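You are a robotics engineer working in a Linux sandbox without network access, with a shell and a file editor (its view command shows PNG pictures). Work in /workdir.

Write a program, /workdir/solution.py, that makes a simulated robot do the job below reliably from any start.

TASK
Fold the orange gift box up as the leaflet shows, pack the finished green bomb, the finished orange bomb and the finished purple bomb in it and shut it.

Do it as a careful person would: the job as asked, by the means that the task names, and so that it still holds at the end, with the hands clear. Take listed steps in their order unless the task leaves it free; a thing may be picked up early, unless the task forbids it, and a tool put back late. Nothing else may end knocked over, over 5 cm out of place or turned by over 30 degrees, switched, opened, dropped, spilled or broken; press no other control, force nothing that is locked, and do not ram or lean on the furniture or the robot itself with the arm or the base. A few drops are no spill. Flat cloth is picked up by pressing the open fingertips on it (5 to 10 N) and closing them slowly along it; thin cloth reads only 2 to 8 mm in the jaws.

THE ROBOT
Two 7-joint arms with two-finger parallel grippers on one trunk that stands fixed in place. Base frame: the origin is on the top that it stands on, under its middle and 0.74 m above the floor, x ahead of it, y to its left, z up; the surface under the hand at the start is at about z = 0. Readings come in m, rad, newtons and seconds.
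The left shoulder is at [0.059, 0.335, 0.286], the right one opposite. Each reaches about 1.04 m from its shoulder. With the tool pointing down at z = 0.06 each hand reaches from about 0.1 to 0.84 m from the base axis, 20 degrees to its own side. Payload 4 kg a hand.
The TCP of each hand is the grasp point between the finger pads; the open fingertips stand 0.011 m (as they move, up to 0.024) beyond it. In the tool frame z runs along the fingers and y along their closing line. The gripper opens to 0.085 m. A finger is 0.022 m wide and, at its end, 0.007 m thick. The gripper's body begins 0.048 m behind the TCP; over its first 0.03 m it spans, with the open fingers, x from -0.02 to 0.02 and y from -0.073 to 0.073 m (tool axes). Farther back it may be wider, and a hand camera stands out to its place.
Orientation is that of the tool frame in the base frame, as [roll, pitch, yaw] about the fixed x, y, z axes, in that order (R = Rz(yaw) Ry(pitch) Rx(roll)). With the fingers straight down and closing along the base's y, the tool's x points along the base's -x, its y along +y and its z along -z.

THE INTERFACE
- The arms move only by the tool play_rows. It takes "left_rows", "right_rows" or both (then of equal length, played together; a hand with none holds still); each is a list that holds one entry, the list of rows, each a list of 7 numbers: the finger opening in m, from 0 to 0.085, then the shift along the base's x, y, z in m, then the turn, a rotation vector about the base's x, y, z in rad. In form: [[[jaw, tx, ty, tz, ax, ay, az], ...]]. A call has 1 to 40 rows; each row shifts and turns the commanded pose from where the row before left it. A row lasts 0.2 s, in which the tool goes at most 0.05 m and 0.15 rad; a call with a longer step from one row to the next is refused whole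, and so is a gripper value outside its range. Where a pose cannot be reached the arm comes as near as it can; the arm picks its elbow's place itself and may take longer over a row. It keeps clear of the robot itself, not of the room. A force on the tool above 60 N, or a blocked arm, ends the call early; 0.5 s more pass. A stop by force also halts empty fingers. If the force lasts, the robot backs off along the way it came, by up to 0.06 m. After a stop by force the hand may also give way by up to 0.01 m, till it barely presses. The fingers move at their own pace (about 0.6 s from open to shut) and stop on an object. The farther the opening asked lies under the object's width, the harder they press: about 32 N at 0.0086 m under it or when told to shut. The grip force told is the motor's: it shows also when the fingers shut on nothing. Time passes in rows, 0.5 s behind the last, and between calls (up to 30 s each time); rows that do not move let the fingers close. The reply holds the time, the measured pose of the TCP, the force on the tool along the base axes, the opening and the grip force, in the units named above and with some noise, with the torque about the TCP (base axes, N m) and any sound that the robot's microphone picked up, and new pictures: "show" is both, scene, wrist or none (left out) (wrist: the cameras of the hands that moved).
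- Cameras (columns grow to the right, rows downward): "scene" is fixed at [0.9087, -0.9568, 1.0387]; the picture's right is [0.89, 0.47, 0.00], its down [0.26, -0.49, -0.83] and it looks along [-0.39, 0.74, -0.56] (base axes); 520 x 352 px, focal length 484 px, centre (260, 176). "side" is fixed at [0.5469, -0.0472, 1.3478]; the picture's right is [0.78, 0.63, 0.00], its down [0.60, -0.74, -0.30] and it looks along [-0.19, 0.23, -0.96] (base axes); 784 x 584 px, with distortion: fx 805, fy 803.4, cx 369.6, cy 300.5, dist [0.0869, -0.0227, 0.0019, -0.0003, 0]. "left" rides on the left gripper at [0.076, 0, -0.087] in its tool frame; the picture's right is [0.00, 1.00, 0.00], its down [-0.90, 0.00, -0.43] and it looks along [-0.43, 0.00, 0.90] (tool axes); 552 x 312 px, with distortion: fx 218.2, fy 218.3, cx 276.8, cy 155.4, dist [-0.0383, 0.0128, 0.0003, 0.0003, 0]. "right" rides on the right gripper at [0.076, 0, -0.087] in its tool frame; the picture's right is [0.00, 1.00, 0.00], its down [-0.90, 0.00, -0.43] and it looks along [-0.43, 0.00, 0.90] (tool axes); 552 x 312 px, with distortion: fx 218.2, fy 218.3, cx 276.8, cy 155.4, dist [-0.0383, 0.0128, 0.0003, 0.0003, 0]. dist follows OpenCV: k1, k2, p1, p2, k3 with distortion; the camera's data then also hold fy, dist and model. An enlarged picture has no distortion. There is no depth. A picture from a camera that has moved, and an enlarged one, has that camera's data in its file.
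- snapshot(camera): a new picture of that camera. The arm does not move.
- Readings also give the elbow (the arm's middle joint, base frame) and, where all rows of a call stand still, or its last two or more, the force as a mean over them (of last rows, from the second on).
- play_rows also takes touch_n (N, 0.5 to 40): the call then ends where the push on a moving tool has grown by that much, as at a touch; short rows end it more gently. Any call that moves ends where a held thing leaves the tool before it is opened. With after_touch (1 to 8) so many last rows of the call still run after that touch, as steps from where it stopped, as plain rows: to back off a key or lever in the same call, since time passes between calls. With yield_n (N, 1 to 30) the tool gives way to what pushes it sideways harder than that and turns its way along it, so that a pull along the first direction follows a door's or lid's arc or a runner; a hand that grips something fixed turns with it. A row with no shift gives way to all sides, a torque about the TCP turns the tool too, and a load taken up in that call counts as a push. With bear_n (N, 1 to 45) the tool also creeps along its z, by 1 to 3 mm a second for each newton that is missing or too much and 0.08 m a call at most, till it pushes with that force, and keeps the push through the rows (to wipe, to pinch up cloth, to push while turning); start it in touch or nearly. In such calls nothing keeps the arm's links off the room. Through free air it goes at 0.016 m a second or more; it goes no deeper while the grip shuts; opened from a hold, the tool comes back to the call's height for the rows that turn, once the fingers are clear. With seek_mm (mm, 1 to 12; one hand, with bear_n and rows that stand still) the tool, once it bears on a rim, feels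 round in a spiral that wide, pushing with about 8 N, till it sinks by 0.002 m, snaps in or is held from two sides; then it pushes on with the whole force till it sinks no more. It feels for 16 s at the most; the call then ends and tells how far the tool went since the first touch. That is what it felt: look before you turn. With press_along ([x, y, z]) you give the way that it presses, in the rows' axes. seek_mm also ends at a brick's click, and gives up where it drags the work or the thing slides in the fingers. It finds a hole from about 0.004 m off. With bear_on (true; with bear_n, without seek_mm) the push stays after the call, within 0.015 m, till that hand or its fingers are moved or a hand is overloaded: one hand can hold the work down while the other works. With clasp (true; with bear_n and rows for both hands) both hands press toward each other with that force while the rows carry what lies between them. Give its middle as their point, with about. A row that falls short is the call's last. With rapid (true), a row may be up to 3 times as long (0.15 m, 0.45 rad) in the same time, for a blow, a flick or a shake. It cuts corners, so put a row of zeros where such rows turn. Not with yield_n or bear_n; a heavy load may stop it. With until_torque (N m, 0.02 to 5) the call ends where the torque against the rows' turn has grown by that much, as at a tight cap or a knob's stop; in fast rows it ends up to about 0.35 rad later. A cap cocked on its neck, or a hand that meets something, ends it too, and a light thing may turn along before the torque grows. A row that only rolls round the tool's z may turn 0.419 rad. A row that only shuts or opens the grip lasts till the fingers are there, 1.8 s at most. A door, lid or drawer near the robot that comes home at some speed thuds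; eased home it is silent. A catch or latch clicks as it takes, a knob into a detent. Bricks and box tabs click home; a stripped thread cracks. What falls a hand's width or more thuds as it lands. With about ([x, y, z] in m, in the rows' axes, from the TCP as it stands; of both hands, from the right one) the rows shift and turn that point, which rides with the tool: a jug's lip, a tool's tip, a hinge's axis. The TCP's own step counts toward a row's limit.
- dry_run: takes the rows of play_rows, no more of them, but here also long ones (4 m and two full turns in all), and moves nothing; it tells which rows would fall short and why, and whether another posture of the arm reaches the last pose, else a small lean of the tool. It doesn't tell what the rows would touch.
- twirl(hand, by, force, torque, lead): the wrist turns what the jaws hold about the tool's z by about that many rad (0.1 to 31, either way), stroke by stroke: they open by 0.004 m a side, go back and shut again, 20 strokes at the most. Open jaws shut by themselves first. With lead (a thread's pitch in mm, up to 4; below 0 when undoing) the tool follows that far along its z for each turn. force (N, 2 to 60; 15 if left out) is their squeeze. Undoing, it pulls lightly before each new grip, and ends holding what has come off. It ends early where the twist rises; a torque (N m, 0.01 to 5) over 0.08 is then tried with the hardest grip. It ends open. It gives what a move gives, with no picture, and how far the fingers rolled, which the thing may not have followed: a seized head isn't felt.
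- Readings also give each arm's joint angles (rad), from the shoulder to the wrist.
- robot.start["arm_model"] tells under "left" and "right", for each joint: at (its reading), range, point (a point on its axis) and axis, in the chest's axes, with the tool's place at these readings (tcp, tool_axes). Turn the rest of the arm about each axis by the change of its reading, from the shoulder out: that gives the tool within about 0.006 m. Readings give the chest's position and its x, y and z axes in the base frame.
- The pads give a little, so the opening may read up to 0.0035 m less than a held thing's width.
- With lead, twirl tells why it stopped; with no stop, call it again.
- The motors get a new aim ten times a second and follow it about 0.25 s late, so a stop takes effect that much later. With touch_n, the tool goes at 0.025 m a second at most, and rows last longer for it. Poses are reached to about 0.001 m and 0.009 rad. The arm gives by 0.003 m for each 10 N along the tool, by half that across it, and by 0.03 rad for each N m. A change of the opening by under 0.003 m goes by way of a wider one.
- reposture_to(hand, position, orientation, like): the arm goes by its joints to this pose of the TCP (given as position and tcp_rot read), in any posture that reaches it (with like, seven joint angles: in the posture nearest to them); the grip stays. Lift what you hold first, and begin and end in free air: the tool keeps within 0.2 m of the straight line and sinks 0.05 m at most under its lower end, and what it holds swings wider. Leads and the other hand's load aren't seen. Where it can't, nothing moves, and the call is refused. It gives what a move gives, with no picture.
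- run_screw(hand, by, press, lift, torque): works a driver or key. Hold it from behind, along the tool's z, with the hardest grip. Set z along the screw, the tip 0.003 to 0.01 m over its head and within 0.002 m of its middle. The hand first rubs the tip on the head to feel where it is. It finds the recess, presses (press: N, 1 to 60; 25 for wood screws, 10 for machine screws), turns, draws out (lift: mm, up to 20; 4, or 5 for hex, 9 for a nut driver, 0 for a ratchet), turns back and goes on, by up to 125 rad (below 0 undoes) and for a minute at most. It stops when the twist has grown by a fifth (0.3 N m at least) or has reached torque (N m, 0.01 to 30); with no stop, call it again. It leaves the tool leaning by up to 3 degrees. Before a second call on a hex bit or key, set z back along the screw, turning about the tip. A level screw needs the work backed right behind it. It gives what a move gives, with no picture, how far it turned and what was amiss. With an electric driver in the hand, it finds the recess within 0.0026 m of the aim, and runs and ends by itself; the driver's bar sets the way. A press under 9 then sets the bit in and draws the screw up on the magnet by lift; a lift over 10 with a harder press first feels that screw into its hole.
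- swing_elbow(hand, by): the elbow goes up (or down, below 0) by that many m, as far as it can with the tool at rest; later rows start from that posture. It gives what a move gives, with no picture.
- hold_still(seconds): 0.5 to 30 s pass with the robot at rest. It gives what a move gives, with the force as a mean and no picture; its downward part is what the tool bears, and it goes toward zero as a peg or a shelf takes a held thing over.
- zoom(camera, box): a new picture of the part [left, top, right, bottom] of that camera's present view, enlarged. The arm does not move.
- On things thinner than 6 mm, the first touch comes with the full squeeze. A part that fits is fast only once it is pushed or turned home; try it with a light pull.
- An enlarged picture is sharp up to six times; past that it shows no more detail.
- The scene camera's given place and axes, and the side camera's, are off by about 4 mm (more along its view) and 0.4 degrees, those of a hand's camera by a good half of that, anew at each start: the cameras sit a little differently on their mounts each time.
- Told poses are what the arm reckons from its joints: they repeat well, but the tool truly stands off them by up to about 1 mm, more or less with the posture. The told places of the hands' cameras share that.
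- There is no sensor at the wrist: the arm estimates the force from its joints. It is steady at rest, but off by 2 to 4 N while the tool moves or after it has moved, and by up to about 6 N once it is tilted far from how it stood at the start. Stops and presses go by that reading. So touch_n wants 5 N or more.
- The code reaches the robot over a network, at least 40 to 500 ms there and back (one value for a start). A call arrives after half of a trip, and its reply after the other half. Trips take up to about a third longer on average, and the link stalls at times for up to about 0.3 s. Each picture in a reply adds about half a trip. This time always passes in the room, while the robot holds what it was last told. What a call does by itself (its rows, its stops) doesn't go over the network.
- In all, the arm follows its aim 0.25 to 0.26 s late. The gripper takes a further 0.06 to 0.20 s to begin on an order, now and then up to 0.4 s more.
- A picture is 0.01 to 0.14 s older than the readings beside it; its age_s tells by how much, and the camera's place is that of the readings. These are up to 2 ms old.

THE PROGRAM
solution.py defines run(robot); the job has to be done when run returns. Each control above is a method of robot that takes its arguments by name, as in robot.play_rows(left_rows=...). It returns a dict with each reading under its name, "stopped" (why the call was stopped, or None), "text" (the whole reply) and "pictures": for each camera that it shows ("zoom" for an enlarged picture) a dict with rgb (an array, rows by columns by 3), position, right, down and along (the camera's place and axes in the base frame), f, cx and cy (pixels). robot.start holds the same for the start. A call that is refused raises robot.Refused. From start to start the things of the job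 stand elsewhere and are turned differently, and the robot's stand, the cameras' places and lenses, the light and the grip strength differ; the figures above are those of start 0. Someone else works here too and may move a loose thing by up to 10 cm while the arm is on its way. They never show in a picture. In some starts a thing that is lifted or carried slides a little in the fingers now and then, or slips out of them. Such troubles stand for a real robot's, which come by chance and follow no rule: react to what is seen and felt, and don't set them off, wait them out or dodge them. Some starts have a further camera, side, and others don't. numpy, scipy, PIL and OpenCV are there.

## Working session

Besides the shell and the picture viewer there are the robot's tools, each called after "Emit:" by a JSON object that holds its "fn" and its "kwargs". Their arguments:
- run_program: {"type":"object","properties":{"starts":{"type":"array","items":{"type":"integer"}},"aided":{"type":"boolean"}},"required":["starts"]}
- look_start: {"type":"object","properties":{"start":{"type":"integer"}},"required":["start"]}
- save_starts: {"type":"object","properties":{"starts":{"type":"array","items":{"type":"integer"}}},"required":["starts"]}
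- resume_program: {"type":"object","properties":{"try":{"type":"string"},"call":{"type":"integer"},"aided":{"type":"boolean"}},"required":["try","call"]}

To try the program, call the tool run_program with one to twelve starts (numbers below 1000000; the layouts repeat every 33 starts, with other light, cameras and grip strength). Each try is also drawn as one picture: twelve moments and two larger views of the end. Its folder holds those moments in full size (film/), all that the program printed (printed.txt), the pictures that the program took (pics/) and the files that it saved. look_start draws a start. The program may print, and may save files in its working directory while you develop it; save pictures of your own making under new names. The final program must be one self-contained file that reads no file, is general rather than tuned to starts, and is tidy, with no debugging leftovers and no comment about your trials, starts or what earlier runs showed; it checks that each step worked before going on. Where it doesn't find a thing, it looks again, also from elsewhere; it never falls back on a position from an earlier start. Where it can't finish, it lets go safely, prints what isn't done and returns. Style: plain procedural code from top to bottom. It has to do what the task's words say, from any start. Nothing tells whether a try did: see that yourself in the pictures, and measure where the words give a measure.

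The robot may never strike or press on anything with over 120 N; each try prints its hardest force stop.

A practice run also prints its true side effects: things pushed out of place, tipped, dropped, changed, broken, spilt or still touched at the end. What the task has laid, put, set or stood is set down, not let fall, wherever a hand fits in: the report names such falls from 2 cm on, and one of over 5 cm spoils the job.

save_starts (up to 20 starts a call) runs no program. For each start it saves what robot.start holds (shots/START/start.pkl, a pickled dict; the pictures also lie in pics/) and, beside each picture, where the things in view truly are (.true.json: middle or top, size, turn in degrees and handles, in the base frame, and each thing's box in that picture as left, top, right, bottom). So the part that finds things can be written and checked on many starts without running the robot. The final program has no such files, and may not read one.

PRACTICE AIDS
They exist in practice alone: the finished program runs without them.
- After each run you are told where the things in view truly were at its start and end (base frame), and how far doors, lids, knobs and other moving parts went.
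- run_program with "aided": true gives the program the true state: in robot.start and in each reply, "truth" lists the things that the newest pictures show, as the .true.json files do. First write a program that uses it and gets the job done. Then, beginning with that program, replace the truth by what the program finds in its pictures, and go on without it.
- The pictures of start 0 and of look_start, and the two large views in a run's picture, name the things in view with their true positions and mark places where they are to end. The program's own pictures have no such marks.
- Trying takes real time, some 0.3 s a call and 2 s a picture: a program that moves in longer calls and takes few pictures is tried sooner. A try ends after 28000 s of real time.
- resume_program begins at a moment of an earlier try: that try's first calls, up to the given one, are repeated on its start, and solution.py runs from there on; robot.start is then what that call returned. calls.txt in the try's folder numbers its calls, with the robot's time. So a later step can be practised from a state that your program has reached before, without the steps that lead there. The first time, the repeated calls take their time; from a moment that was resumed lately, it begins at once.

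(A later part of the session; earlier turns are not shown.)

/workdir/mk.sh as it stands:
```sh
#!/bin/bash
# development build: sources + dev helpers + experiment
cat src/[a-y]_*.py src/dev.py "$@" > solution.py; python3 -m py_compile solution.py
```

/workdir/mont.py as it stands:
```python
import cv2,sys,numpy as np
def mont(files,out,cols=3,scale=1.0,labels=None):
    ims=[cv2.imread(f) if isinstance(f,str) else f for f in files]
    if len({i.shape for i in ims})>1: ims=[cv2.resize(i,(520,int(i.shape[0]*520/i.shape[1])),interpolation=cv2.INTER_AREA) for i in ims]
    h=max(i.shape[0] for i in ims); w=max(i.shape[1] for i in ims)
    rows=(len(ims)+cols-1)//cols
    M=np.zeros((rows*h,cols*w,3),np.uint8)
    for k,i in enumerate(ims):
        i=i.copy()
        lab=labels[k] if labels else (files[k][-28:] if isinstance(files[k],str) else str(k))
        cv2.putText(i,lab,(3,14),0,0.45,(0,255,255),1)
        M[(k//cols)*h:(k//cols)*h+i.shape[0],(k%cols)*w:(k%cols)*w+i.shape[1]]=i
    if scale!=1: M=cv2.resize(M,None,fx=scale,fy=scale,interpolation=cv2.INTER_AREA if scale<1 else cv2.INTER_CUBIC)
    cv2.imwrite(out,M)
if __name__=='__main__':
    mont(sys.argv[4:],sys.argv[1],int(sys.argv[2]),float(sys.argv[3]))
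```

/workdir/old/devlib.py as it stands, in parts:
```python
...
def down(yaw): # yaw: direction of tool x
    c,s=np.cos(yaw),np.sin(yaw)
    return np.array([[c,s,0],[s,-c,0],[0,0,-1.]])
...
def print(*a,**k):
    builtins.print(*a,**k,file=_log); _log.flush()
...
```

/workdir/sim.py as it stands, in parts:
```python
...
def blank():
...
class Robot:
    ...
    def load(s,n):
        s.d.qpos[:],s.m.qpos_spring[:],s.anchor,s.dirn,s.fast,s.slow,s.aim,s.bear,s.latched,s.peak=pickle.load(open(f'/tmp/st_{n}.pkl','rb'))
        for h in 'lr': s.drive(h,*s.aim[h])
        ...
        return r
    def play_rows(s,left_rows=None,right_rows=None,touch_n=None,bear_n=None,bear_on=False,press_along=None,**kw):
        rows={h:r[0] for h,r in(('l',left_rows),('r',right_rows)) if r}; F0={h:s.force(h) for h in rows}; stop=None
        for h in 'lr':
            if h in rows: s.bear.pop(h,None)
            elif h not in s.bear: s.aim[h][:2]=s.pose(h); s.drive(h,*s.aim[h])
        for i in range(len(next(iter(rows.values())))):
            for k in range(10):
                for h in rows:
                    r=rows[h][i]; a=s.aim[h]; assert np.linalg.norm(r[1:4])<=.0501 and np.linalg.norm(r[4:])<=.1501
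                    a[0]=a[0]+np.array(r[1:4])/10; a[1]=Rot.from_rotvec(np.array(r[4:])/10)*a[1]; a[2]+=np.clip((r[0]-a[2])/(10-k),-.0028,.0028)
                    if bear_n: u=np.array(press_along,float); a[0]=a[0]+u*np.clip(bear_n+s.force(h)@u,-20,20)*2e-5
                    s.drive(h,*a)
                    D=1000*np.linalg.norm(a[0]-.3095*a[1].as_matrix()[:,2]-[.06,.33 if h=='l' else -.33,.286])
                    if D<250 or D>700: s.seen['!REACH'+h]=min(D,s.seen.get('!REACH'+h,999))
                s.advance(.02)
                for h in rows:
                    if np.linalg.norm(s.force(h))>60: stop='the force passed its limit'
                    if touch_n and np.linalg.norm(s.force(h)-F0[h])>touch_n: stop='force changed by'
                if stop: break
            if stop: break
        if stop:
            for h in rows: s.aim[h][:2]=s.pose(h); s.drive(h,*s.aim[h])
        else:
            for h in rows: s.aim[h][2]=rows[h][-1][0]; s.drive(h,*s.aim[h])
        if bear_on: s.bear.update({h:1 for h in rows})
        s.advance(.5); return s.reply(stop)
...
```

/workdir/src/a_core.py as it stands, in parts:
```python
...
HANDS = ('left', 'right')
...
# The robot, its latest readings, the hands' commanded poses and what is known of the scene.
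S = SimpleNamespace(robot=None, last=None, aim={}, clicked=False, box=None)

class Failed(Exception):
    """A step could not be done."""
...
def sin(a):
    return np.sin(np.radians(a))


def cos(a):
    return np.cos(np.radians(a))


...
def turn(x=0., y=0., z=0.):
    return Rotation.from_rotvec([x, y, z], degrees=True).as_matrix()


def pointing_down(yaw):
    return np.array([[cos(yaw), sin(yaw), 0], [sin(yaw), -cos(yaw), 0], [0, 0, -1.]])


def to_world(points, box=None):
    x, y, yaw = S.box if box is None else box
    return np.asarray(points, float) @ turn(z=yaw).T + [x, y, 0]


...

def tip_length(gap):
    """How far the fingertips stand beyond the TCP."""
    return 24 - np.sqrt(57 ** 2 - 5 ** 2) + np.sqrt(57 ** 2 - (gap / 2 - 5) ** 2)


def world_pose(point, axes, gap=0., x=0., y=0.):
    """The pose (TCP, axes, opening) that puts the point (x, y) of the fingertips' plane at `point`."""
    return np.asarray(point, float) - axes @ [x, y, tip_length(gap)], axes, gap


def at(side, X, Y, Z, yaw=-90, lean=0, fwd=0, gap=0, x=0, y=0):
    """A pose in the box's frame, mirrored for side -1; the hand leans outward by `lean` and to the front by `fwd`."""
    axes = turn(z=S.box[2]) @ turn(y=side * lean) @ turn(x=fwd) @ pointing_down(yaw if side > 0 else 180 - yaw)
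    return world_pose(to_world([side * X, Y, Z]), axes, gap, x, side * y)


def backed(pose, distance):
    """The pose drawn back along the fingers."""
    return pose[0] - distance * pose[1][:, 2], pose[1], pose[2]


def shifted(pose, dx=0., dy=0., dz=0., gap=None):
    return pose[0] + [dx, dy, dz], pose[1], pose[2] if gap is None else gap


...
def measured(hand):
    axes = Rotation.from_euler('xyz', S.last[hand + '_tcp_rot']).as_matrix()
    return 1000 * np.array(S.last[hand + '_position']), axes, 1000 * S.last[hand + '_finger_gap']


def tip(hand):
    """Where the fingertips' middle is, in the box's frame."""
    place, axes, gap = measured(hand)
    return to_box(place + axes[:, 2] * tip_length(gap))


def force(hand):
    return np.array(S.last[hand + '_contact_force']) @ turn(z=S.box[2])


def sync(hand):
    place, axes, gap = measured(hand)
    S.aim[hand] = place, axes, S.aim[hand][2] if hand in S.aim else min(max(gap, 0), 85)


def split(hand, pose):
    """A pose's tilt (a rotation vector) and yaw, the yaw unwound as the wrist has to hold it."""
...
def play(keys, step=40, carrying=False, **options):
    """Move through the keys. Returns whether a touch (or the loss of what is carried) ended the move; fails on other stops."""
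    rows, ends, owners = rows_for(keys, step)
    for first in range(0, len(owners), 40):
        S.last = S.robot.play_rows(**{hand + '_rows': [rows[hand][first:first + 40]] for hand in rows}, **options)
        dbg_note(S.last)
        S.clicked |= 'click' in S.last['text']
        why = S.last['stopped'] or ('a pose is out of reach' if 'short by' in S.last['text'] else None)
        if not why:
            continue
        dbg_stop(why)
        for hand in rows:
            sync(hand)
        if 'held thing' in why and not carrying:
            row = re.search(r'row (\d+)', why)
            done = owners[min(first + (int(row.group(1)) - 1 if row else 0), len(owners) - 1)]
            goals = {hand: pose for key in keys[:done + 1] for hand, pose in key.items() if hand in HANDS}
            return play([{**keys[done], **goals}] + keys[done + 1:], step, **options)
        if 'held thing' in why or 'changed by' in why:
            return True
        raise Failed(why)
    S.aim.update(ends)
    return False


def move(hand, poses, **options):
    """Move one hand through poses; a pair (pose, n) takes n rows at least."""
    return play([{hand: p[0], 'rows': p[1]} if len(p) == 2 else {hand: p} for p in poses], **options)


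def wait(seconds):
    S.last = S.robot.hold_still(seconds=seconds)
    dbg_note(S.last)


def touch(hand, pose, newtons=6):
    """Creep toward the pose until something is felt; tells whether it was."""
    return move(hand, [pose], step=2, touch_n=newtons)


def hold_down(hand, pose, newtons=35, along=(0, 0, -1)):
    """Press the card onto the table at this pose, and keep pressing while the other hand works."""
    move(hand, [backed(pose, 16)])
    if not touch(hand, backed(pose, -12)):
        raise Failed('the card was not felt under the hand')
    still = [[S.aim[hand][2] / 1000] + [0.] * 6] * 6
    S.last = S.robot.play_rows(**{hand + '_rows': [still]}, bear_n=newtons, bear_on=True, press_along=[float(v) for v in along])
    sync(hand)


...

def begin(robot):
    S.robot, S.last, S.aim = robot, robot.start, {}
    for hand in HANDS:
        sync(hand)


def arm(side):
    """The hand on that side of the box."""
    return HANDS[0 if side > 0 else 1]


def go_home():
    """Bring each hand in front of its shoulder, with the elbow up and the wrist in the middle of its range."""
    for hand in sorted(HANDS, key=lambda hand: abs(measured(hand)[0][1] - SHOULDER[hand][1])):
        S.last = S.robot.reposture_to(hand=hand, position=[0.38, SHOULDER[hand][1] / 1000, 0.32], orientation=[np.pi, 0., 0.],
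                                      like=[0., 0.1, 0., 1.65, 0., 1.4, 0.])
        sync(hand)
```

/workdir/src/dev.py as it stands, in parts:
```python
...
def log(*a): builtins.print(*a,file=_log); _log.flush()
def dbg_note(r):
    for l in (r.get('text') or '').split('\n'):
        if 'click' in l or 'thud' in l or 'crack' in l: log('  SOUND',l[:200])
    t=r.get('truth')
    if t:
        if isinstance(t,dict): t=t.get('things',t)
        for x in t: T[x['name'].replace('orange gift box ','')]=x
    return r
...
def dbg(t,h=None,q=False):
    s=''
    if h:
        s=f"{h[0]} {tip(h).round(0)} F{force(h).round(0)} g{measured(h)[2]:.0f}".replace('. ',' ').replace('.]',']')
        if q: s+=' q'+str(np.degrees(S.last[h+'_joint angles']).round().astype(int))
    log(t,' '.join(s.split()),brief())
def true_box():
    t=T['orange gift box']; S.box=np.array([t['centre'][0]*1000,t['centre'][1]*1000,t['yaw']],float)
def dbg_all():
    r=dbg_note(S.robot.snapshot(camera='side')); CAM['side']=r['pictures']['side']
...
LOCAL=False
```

```bash
cd /workdir
cp src/d_fold.py old/d_fold_045.py; cp src/f_shut.py old/f_shut_045.py
cat > src/d_fold.py <<'E'


# ---------------------------------------------------------------- folding
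# In these steps `side` is the side of the box that the working hand comes from; the other hand holds the box.

def lift_edge(hand, edge, length, squeeze):
    """Crease a flat flap by pressing a fingertip against its end and raising it, first a little and then far.

    edge(r, z) is the pose with the finger's side r from the crease and z over the table."""
    move(hand, [edge(length + 8, 100), edge(length + 8, 30), edge(length + 8, 10)])
    level = np.clip(tip(hand)[2], -2.5, 2) if touch(hand, edge(length + 8, -6)) else 0
    dbg('touched', hand)
    r, path = length - squeeze, []
    for top, rest in ((14, 4), (46, 16)):
        arc = [edge(r * cos(a), level + r * sin(a)) for a in range(2, top + 1, 2)]
        path += [(edge(length + 6, level - 1.5), 2), (edge(r, level - 1.5), 5), (edge(r, level + 1), 2)] + arc + [(arc[-1], 8)]
        path += arc[-2:rest // 2 - 2:-1] + [(edge(length + 8, level + r * sin(rest)), 6), edge(length + 8, level + 3)]
    move(hand, path)
    dbg('lifted', hand)


def front_edge(side, r, z):
    return at(side, 40, -51 - r, z, fwd=1.5, x=-11)


def hold_back_wall(side):
    hand, pose = arm(-side), at(-side, -30, 100, 0, yaw=0, lean=30)
    hold_down(hand, pose, [shifted(pose, dz=100)])


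def crease_front_wall(side, squeeze):
    lift_edge(arm(side), lambda r, z: front_edge(side, r, z), 68, squeeze)
    move(arm(side), [front_edge(side, 76, 100), ready(side)])


def crease_back_wall(side):
    """Curl the floor up by the front wall while the back wall is held down."""
    def curl(floor):
        wall, overlap = 18 + 1.25 * floor, np.interp(floor, [0, 20], [16, 22])
        return front_edge(side, 102 * cos(floor) - 102 + 66 * cos(wall), max(102 * sin(floor) + 68 * sin(wall) - overlap, 4))

    path = [curl(a) for a in range(0, 58, 3)]
    move(arm(side), [front_edge(side, 80, 100), front_edge(side, 80, 20), front_edge(side, 76, 4)] + path + [(path[-1], 5)]
         + path[:6:-2] + [front_edge(side, 75, 100), ready(side)])


def hold_side_flap(side):
    hand, pose = arm(-side), at(-side, 175, 0, 0, yaw=0, lean=25, gap=72)
    hold_down(hand, pose, [shifted(pose, dz=130)], 42)


def behind_wall(side, X, Y, Z, back=0):
    return at(side, X, Y, Z, 180, 10, -back, y=-7)


def stand_back_wall(side):
    """Swing the back wall and the lid up by the root of the lid's wing."""
    def push(a):
        if a <= 80:
            return behind_wall(side, 110, 51 + 164 * cos(a), 160 * sin(a) - 24)
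        return behind_wall(side, 110, 52 + 136 * cos(a), 2 + 136 * sin(a))

    move(arm(side), [behind_wall(side, 130, 222, 170), behind_wall(side, 110, 226, 130), behind_wall(side, 110, 226, 16)]
         + [push(a) for a in range(14, 123, 4)] + [push(a) for a in range(114, 49, -8)] + [behind_wall(side, 112, 222, 110)])
    dbg('stood', arm(side))


def fold_back_wall(side, top):
    """Fold the back wall far over, so that it springs back to upright."""
    def push(a):
        return behind_wall(side, 50, 52 + 52 * cos(a), 2 + 52 * sin(a), np.interp(a, [110, 150], [20, 10]))

    hand = arm(side)
    under = [behind_wall(side, 60, 215, 30), behind_wall(side, 50, 150, 35, 5), behind_wall(side, 50, 100, 45, 15)]
    move(hand, [behind_wall(side, 112, 222, 110), behind_wall(side, 112, 222, 30), under[0]]
         + [(pose, 5) for pose in under[1:] + [push(90)]] + [push(a) for a in [*range(95, 131, 5), *np.linspace(132, top, 10)]])
    wait(22)
    dbg('held', hand)
    move(hand, [push(a) for a in np.arange(top - 3, 89, -6)] + under[:0:-1]
         + [behind_wall(side, 60, 170, 130), behind_wall(side, 220, 170, 170), ready(side)])


def fold_front_wall(side, top):
    def push(a):
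        along, height = (52 * cos(a), 2 + 52 * sin(a)) if a > 90 else (65 * cos(a), max(68 * sin(a) - 16, 4))
        return at(side, 30, -52 - along, height, fwd=np.interp(a, [90, 150], [0, 12]), x=-11)

    hand = arm(side)
    move(hand, [at(side, 60, -132, 130, x=-11), at(side, 30, -132, 40, x=-11), at(side, 30, -132, 4, x=-11)]
         + [push(a) for a in [*range(12, 139, 6), *np.linspace(140, top, 7)]])
    wait(22)
    dbg('held', hand)
    move(hand, [push(a) for a in np.arange(top, 60, -12)] + [at(side, 40, -100, 130), ready(side)])


def hold_floor(side, X=20, gap=66, lean=0):
    """Reach into the box from the front with the other hand and press its floor down, X off the middle."""
    pose = at(-side, X, 3, 0, lean=lean, fwd=16, gap=gap)
    hold_down(arm(-side), pose, [at(-side, X + 20, -80, 170, fwd=16, gap=gap), backed(pose, 100)], 42)


def low_beside(side, X, Y, Z, fwd):
    """The hand lying outward, low enough for the fingers to reach under the lid's wing."""
    return at(side, X, Y, Z, lean=50, fwd=fwd)


def fold_ear(side, end, top):
    """Sweep the ear of the back (end 1) or front (end -1) wall into the box and press it over."""
    def pose(X, Y, fwd):
        return low_beside(side, X, end * Y, 15, fwd if end > 0 else 0)

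    def push(a):
        along, off = np.interp(a, [-30, 0, 30, 80, 150], [45, 40, 38, 31, 36]), 11 * abs(cos(a)) + 4.5 * abs(sin(a)) + 1.25
        return pose(104 + along * cos(a) + off * sin(a), 51 - along * sin(a) + off * cos(a), np.interp(a, [0, 60], [32, 24]))

    hand = arm(side)
    move(hand, [pose(175, 20, 22), pose(172, 90, 32), pose(150, 106, 32)] + [push(a) for a in np.linspace(-45, top, 15)])
    wait(6)
    dbg('ear', hand)
    move(hand, [push(a) for a in np.arange(top - 15, 60, -20)] + [pose(175, 20, 22)])


def fold_ears(side, tops):
    """Fold the ears of one side; tops maps an ear's end to the angle that it is pressed over to."""
    hand, beside = arm(side), low_beside(side, 185, -10, 110, 10)
    move(hand, [beside])
    for end, top in tops.items():
        fold_ear(side, end, top)
    move(hand, [beside, ready(side)])


def square_walls(side):
    """Push the front and back walls upright, which lowers the ears' top edges."""
    def pose(X, Y, Z):
        return low_beside(side, X, Y, Z, 12)

    move(arm(side), [pose(170, -70, 110), pose(135, -95, 50), pose(92, -85, 50), (pose(92, -60, 50), 6), (pose(92, -60, 50), 10),
                     (pose(92, -85, 50), 5), pose(150, -85, 60), pose(190, 0, 125), pose(190, 110, 125), pose(140, 110, 125),
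                     (pose(140, 53, 125), 12), (pose(140, 53, 125), 10), (pose(140, 85, 125), 8), pose(195, 85, 125),
                     pose(200, 0, 140), ready(side)])


def crease_side(side, squeeze):
    def edge(r, z):
        return at(side, 107 + r, -22, z, 180, lean=-1.5, x=11)

    lift_edge(arm(side), edge, 141.5, squeeze)
    move(arm(side), [edge(155, 130), ready(side)])


def roll_side(side):
    """Stand a creased side flap up and roll its inner wall over the ears until the tab sits in its slot."""
    def rolling(roll):
        """The inner finger bears on the inner wall; from 90 degrees on the outer one backs the outer wall."""
        d = np.interp(roll, [0, 90, 150, 180], [42, 44, 44, 35])
        X = 107 - 5.9 * sin(roll / 2) - d * sin(roll) + 1.25 * cos(roll)
        Z = 69.75 + 5.9 * cos(roll / 2) + d * cos(roll) + 1.25 * sin(roll)
        lean = np.interp(roll, [0, 30, 80, 145, 175], [0, 0, 28, 8, 0])
        corner = np.interp(roll + lean, [0, 45, 70, 90, 110], [13, 11, 7, 4, 0])
        gap = np.interp(roll, [0, 40, 80], [0, 70, 76]) if roll <= 80 else (108.5 + np.interp(roll, [80, 120], [10, 0]) - X) / cos(lean)
        return at(side, X, -10, Z, lean=lean, gap=gap, y=gap / 2 + corner)

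    hand = arm(side)
    move(hand, [at(side, 270, -10, 130), at(side, 270, -10, 10)]
         + [at(side, 107 + 137 * cos(a), -10, max(137 * sin(a) - 22, 6), y=13) for a in range(8, 89, 4)])
    dbg('edge', hand)
    for rolls in (range(10, 81, 10), range(90, 121, 10), range(130, 151, 5), range(155, 166, 5), range(170, 181, 5)):
        move(hand, [rolling(a) for a in rolls])
    dbg('rolled', hand)
    move(hand, [(at(side, 104, -10, 35, gap=5), 5)])
    move(hand, [(at(side, 104, -10, 26, gap=5), 5), (at(side, 104, -10, 17, gap=5), 5)])
    dbg('down', hand)
    move(hand, [(at(side, 104, -10, 26, gap=26), 3), at(side, 104, -10, 110, gap=26), at(side, 150, -50, 160, gap=26), ready(side)])


def fold_wing(side, top):
    """Sweep a wing of the lid forward and press it over, so that it stays turned inward."""
    def pose(X, Y):
        return at(side, X, Y, 112, lean=52, fwd=10)

    def push(a):
        along, off = 47, 11 * abs(cos(a)) + 4.5 * abs(sin(a)) + 1.25
        return pose(96.3 + along * cos(a) + off * sin(a), 51 - along * sin(a) + off * cos(a))

    hand = arm(side)
    move(hand, [pose(200, 0), pose(195, 95), pose(150, 95)] + [push(a) for a in np.linspace(-20, top, 16)])
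    wait(5)
    move(hand, [push(a) for a in np.arange(top - 13, 70, -13)] + [pose(200, -10), ready(side)])


def crease_tuck(side, back=58, forward=35):
    """Pinch the tuck and bend it forward while the lid goes back."""
    def grip(share, gap=0., s=14):
        lid, a = -back * share, forward * share
        axes = turn(z=S.box[2]) @ turn(x=a) @ turn(y=side * 15) @ pointing_down(0 if side > 0 else 180)
        return world_pose(to_world([side * 42, 51 - 98.9 * sin(lid) - s * sin(a), 69.45 + 98.9 * cos(lid) + s * cos(a)]), axes, gap)

    hand, aside = arm(side), at(side, 200, -10, 270, yaw=0, lean=15)
    move(hand, [aside, grip(0, 50, 85), grip(0, 50), (grip(0), 5)])
    move(hand, [grip(share) for share in np.linspace(0.05, 1, 20)])
    wait(12)
    dbg('bent', hand)
    move(hand, [grip(share) for share in np.linspace(0.95, 0.5, 8)] + [(grip(0.5, 50), 4), grip(0.5, 50, 85), aside, ready(side)])
E
python3 - <<'E'
s=open('/workdir/src/a_core.py').read()
a=s.index('def hold_down'); b=s.index('def begin')
s=s[:a]+'''def hold_down(hand, pose, way, newtons=35):
    """Come by way of some poses, press the card onto the table and keep pressing while the other hand works."""
    move(hand, way + [backed(pose, 16)])
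    if not touch(hand, backed(pose, -12)):
        raise Failed('the card was not felt under the hand')
    still = [[S.aim[hand][2] / 1000] + [0.] * 6] * 6
    S.last = S.robot.play_rows(**{hand + '_rows': [still]}, bear_n=newtons, bear_on=True, press_along=[0, 0, -1])
    sync(hand)
    S.holder = hand, way
    dbg('hold', hand)


def let_go():
    """Take the pressing hand off the card and back the way it came."""
    if S.holder:
        (hand, way), S.holder = S.holder, None
        move(hand, [(shifted(S.aim[hand], dz=20), 3)])
        sync(hand)
        move(hand, way[::-1] + [ready(1 if hand == 'left' else -1)])


'''+s[b:]
s=s.replace('clicked=False, box=None)','holder=None, clicked=False, box=None)')
s=s.replace('''def backed(pose''','''def ready(side):
    """Where a hand waits beside the box and has it in view."""
    return at(side, 200, -50, 220, yaw=-20, lean=20)


def backed(pose''')
open('/workdir/src/a_core.py','w').write(s)
E
cat > src/f_shut.py <<'E'


# ---------------------------------------------------------------- shutting

def tuck_in(side, lid0, tuck0):
    """Lay the lid down by its tuck, bent in so far that it passes inside the front wall; the other hand backs the box."""
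    def on_tuck(a):
        """The fingertip on the tuck's end and then on its outer face, while the tuck points a degrees from upright."""
        tuck = np.interp(a, [lid0 + tuck0, 60, 90, 140], [tuck0, 75, 93, 121])
        lid, fwd = a - tuck, np.interp(a, [40, 110, 160, 180], [-28, 0, 8, 3])
        s, x = (63, 10) if a - fwd < 90 else (42, -11)
        Y = 53 - 98.9 * sin(lid) - s * sin(a) + 1.25 * cos(a)
        Z = 69.45 + 98.9 * cos(lid) + s * cos(a) + 1.25 * sin(a)
        return at(side, -50, Y, max(Z, 70.5), lean=5, fwd=fwd, x=x)

    pusher, stopper, first = arm(side), arm(-side), lid0 + tuck0
    play([{pusher: at(side, 200, -40, 260), stopper: at(-side, 200, -20, 90, lean=58)},
          {pusher: at(side, -50, 0, 270, lean=5), stopper: backstop(side, 160, 66)}])
    move(pusher, [shifted(on_tuck(first - 12), dz=40)] + [(on_tuck(first - a), 2) for a in (12, 8, 4, 0)]
         + [on_tuck(a) for a in np.arange(first + 3, 100, 3)])
    dbg('upright', pusher)
    stop = backstop(side, 66, 53)
    play([{pusher: on_tuck(100), stopper: backstop(side, 66, 66)}, {stopper: stop, 'rows': 5}]
         + [{pusher: on_tuck(a)} for a in range(102, 188, 2)] + [{'rows': 40}]
         + [{pusher: shifted(on_tuck(186), *(turn(z=S.box[2]) @ [0, -25, 1.5])), 'rows': 16}])
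    dbg('tucked', pusher)
    move(pusher, [at(side, -45, -80, 150, lean=8), ready(side)])


def backstop(side, X, Y):
    return at(-side, X, Y, 44, lean=62, fwd=-11, x=11)


def press_lid(side):
    hand = arm(side)
    move(hand, [at(side, 0, -15, 170, lean=8)]
         + [at(side, 0, 51 - 84 * sin(a) + 1.25 * cos(a), 70.7 + 84 * cos(a), lean=8, x=11 * np.clip((90 - a) / 15, 0, 1)) for a in range(44, 95, 3)])
    wait(15)
    move(hand, [(at(side, 0, -33, 95, lean=8), 12), at(side, 0, -33, 150, lean=8), ready(side)])


def leave_backstop(side):
    move(arm(-side), [backstop(side, 66, 70), backstop(side, 160, 70), at(-side, 200, -20, 110, lean=58), ready(-side)])
E
cat > rec.py <<'E'
"""records the poses of each phase in the box frame (box yaw 90 at origin offset removed)"""
import glob,numpy as np,pickle
from scipy.spatial.transform import Rotation as Rot
G={}; exec(''.join(open(f).read() for f in sorted(glob.glob('src/[adef]_*.py'))),G)
for k in 'dbg dbg_note dbg_stop dbg_view dbg_look'.split(): G[k]=lambda *a,**k:None
S=G['S']; B=np.array([345,-190,90.]); S.box=B; REC={}; cur=[None]
class Null:
    def __init__(s): s.p={}
    def rep(s,stop=None):
        r=dict(stopped=stop,text='')
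        for h,(p,R,g) in s.p.items(): r.update({h+'_position':p/1000,h+'_tcp_rot':Rot.from_matrix(R).as_euler('xyz'),h+'_finger_gap':g/1000,h+'_contact_force':[0,0,0]})
        return r
    def hold_still(s,seconds): s.t+=seconds; return s.rep()
    def play_rows(s,**k):
        s.n+=1; s.t+=.7+.2*len((k.get('left_rows') or k.get('right_rows'))[0])
        for h in s.p:
            for r in k.get(h+'_rows',[[]])[0]:
                p,R,g=s.p[h]; s.p[h]=p,R,g=p+1000*np.array(r[1:4]),Rot.from_rotvec(r[4:]).as_matrix()@R,r[0]*1000
                REC.setdefault(cur[0],{}).setdefault(h,[]).append((G['to_box'](p),G['turn'](z=-B[2])@R,g))
                if 'touch_n' in k and (p+R[:,2]*G['tip_length'](g))[2]<1: return s.rep('changed by')
        return s.rep()
S.robot=rb=Null(); rb.t=rb.n=0
for s in(1,-1): rb.p[G['arm'](s)]=S.aim[G['arm'](s)]=G['ready'](s)
def ph(name,code):
    cur[0]=name; t,n=rb.t,rb.n; exec(code+';let_go()',G)
    if __name__=='__main__': print(name,round(rb.t-t),'s',rb.n-n,'calls')
ph('crease','hold_back_wall(-1);crease_front_wall(-1,6);crease_back_wall(-1)')
ph('walls','hold_side_flap(1);stand_back_wall(1);fold_back_wall(1,159);fold_front_wall(1,158)')
ph('ears','hold_floor(1);fold_ears(1,{1:165,-1:165});square_walls(1)')
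ph('side','hold_floor(1,36,16,4);crease_side(1,7);roll_side(1)')
ph('wing','hold_floor(1,22,50);fold_wing(1,175)')
ph('tuck','hold_floor(-1,22,50);crease_tuck(-1)')
ph('shut','tuck_in(1,-28,45);press_lid(1);leave_backstop(1)')
pickle.dump(REC,open('/tmp/rec.pkl','wb'))
E
python3 rec.py
cat > feas.py <<'E'
import pickle,numpy as np,cv2
from mont import mont
REC=pickle.load(open('/tmp/rec.pkl','rb'))
def arrays(ph,mirror):
    out={}
    for h,l in REC[ph].items():
        P=np.array([p for p,R,g in l])[::2]; R=np.array([R for p,R,g in l])[::2]
        if mirror: P=P*[-1,1,1]; R=R*np.array([-1,1,1])[:,None]*[1,-1,1]; h='left' if h=='right' else 'right'
        out[h]=P,R
    return out
def joints(h,P,R):
    sh=np.array([60,330 if h=='left' else -330,286.]); z=R[...,2]; W=P-309.5*z; d=W-sh; D=np.linalg.norm(d,axis=-1); u=d/D[...,None]
    up=np.array([0,0,1.])-u*u[...,2:]; up/=np.linalg.norm(up,axis=-1,keepdims=True)
    a=np.clip((421**2-314**2+D**2)/(2*D),-421,421); E=sh+u*a[...,None]+up*np.sqrt(421**2-a*a)[...,None]
    f=W-E; f/=np.linalg.norm(f,axis=-1,keepdims=True); j6=np.degrees(np.arccos(np.clip((f*z).sum(-1),-1,1)))
    n=np.cross(f,z); n/=np.linalg.norm(n,axis=-1,keepdims=True)+1e-9; n4=np.cross(up,u)
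    j5=np.degrees(np.arctan2((np.cross(n4,n)*f).sum(-1),(n4*n).sum(-1)))
    x0=np.cross(z,n); j7=np.degrees(np.arctan2((np.cross(x0,R[...,0])*z).sum(-1),(x0*R[...,0]).sum(-1)))
    return D,j5,j6,j7,W
def check(ph,mirror,x,y,yaw):
    c,s=np.cos(np.radians(yaw)),np.sin(np.radians(yaw)); T=np.array([[c,-s,0],[s,c,0],[0,0,1]]); res=[]
    for h,(P,R) in arrays(ph,mirror).items():
        Pw=P@T.T+np.stack([x,y,0*x],-1)[...,None,:]; Rw=np.broadcast_to(T@R,Pw.shape+(3,))
        D,j5,j6,j7,W=joints(h,Pw,Rw)
        tr=np.min([np.linalg.norm((Pw-t*Rw[...,2])[...,:2]-b,axis=-1).min(-1) for t in(0,100,310) for b in([0,0],[60,330],[60,-330])],0)
        res.append([D.min(-1),-D.max(-1),-j6.max(-1),-abs(j7).max(-1),tr,-abs(j5).max(-1)])
    return np.min(res,0)
if __name__=='__main__':
    x,y=np.meshgrid(np.arange(440,219,-10.),np.arange(300,-341,-10.),indexing='ij'); ims=[]; labs=[]
    for ph in REC:
        print(ph,abs(check(ph,False,np.array(345.),np.array(-190.),90)).round(),abs(check(ph,True,np.array(345.),np.array(-190.),90)).round())
        for yaw in(60,75,90,105,120):
            r=check(ph,False,x,y,yaw); im=np.full(x.shape+(3,),255,np.uint8)
            for k,(lim,col) in enumerate([(255,(0,0,255)),(-715,(255,0,0)),(-112,(0,200,0)),(-172,(0,200,255)),(110,(200,0,200))]): im[r[k]<lim]=col
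            im=cv2.resize(im,None,fx=5,fy=5,interpolation=0)
            for yy in(200,100,0,-100,-200,-300): cv2.line(im,(int((300-yy)/2+2),0),(int((300-yy)/2+2),200),(0,0,0) if yy==0 else (150,150,150),1)
            for xx in(400,350,300,250): cv2.line(im,(0,int((440-xx)/2+2)),(400,int((440-xx)/2+2)),(0,0,0) if xx==300 else (150,150,150),1)
            im=cv2.copyMakeBorder(im,18,0,0,4,0); ims.append(im); labs.append(f'{ph} {yaw}')
    mont(ims,'v/b.png',5,1,labs)
E
python3 feas.py
```

```text
crease 57 s 13 calls
walls 104 s 13 calls
ears 71 s 14 calls
side 76 s 20 calls
wing 34 s 7 calls
tuck 41 s 8 calls
shut 72 s 9 calls
crease [372. 471.  70. 108. 222. 110.] [185. 665.  74.  89. 185. 123.]
walls [333. 656.  72.  89. 114.  44.] [ 83. 465.  70. 153.  53. 174.]
ears [262. 506.  73.  94. 241. 118.] [353. 690.  94.  89. 181.  54.]
side [384. 536.  74.  86. 306.  52.] [305. 683.  93. 111. 295.  45.]
wing [258. 508.  73.  80. 255.  98.] [353. 691.  95.  89. 196.  41.]
tuck [318. 691.  95.  89. 196.  22.] [392. 543.  73. 145. 256.  38.]
shut [271. 688.  89. 116. 116.  59.] [185. 455.  99. 134. 162. 156.]
```

View /workdir/v/b.png

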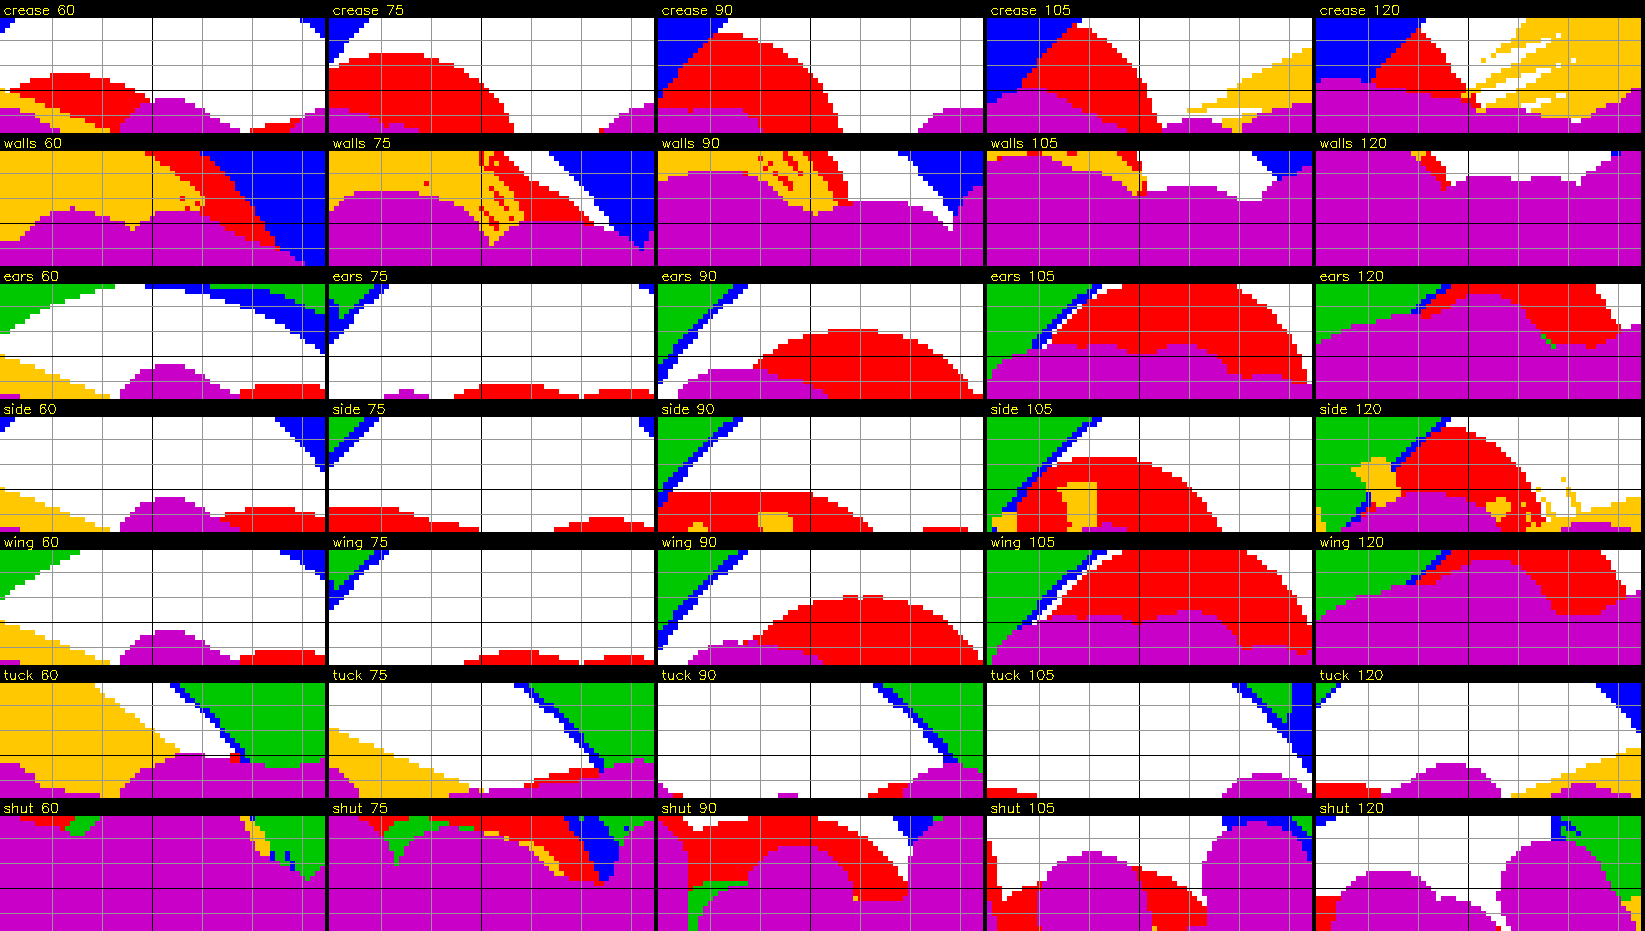

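```bash
cd /workdir
cat >> src/dev.py <<'E'
def dbg_quiet():
    if not LOCAL: S.robot.zoom(camera='left',box=[270,0,280,6])
E
cat > t9.py <<'E'
def run(robot):
    begin(robot); dbg_note(robot.start); L,R=HANDS; dbg_all(); true_box(); go_home()
    for y,x,z,yaw in ((180,440,400,0),(400,400,400,25)):
        play([{h:world_pose([x,s*y,z],pointing_down(s*yaw),0) for h,s in zip(HANDS,(1,-1))}])
        for h in HANDS: robot.snapshot(camera=h)
    if abs(S.box[0]-344)<1:
        for name,goal in (('trunk',[0,0]),('other',[60,-330])):
          for z in (10,100,250):
            out=''
            for d in (150,130,115,100,90,80,70):
                a=S.aim[L]; r=robot.dry_run(left_rows=[[[0,*(np.array([goal[0]+300,goal[1]+1,z+24])-a[0])/1000,0,0,np.radians(-25)],[0,(d-300)/1000,0,0,0,0,0]]])
                if 'short' in r['text']: out=r['text']; break
            log(name,z,d,out[:250])
    dbg_quiet()
E
./mk.sh t9.py
```

```text
(no output)
```

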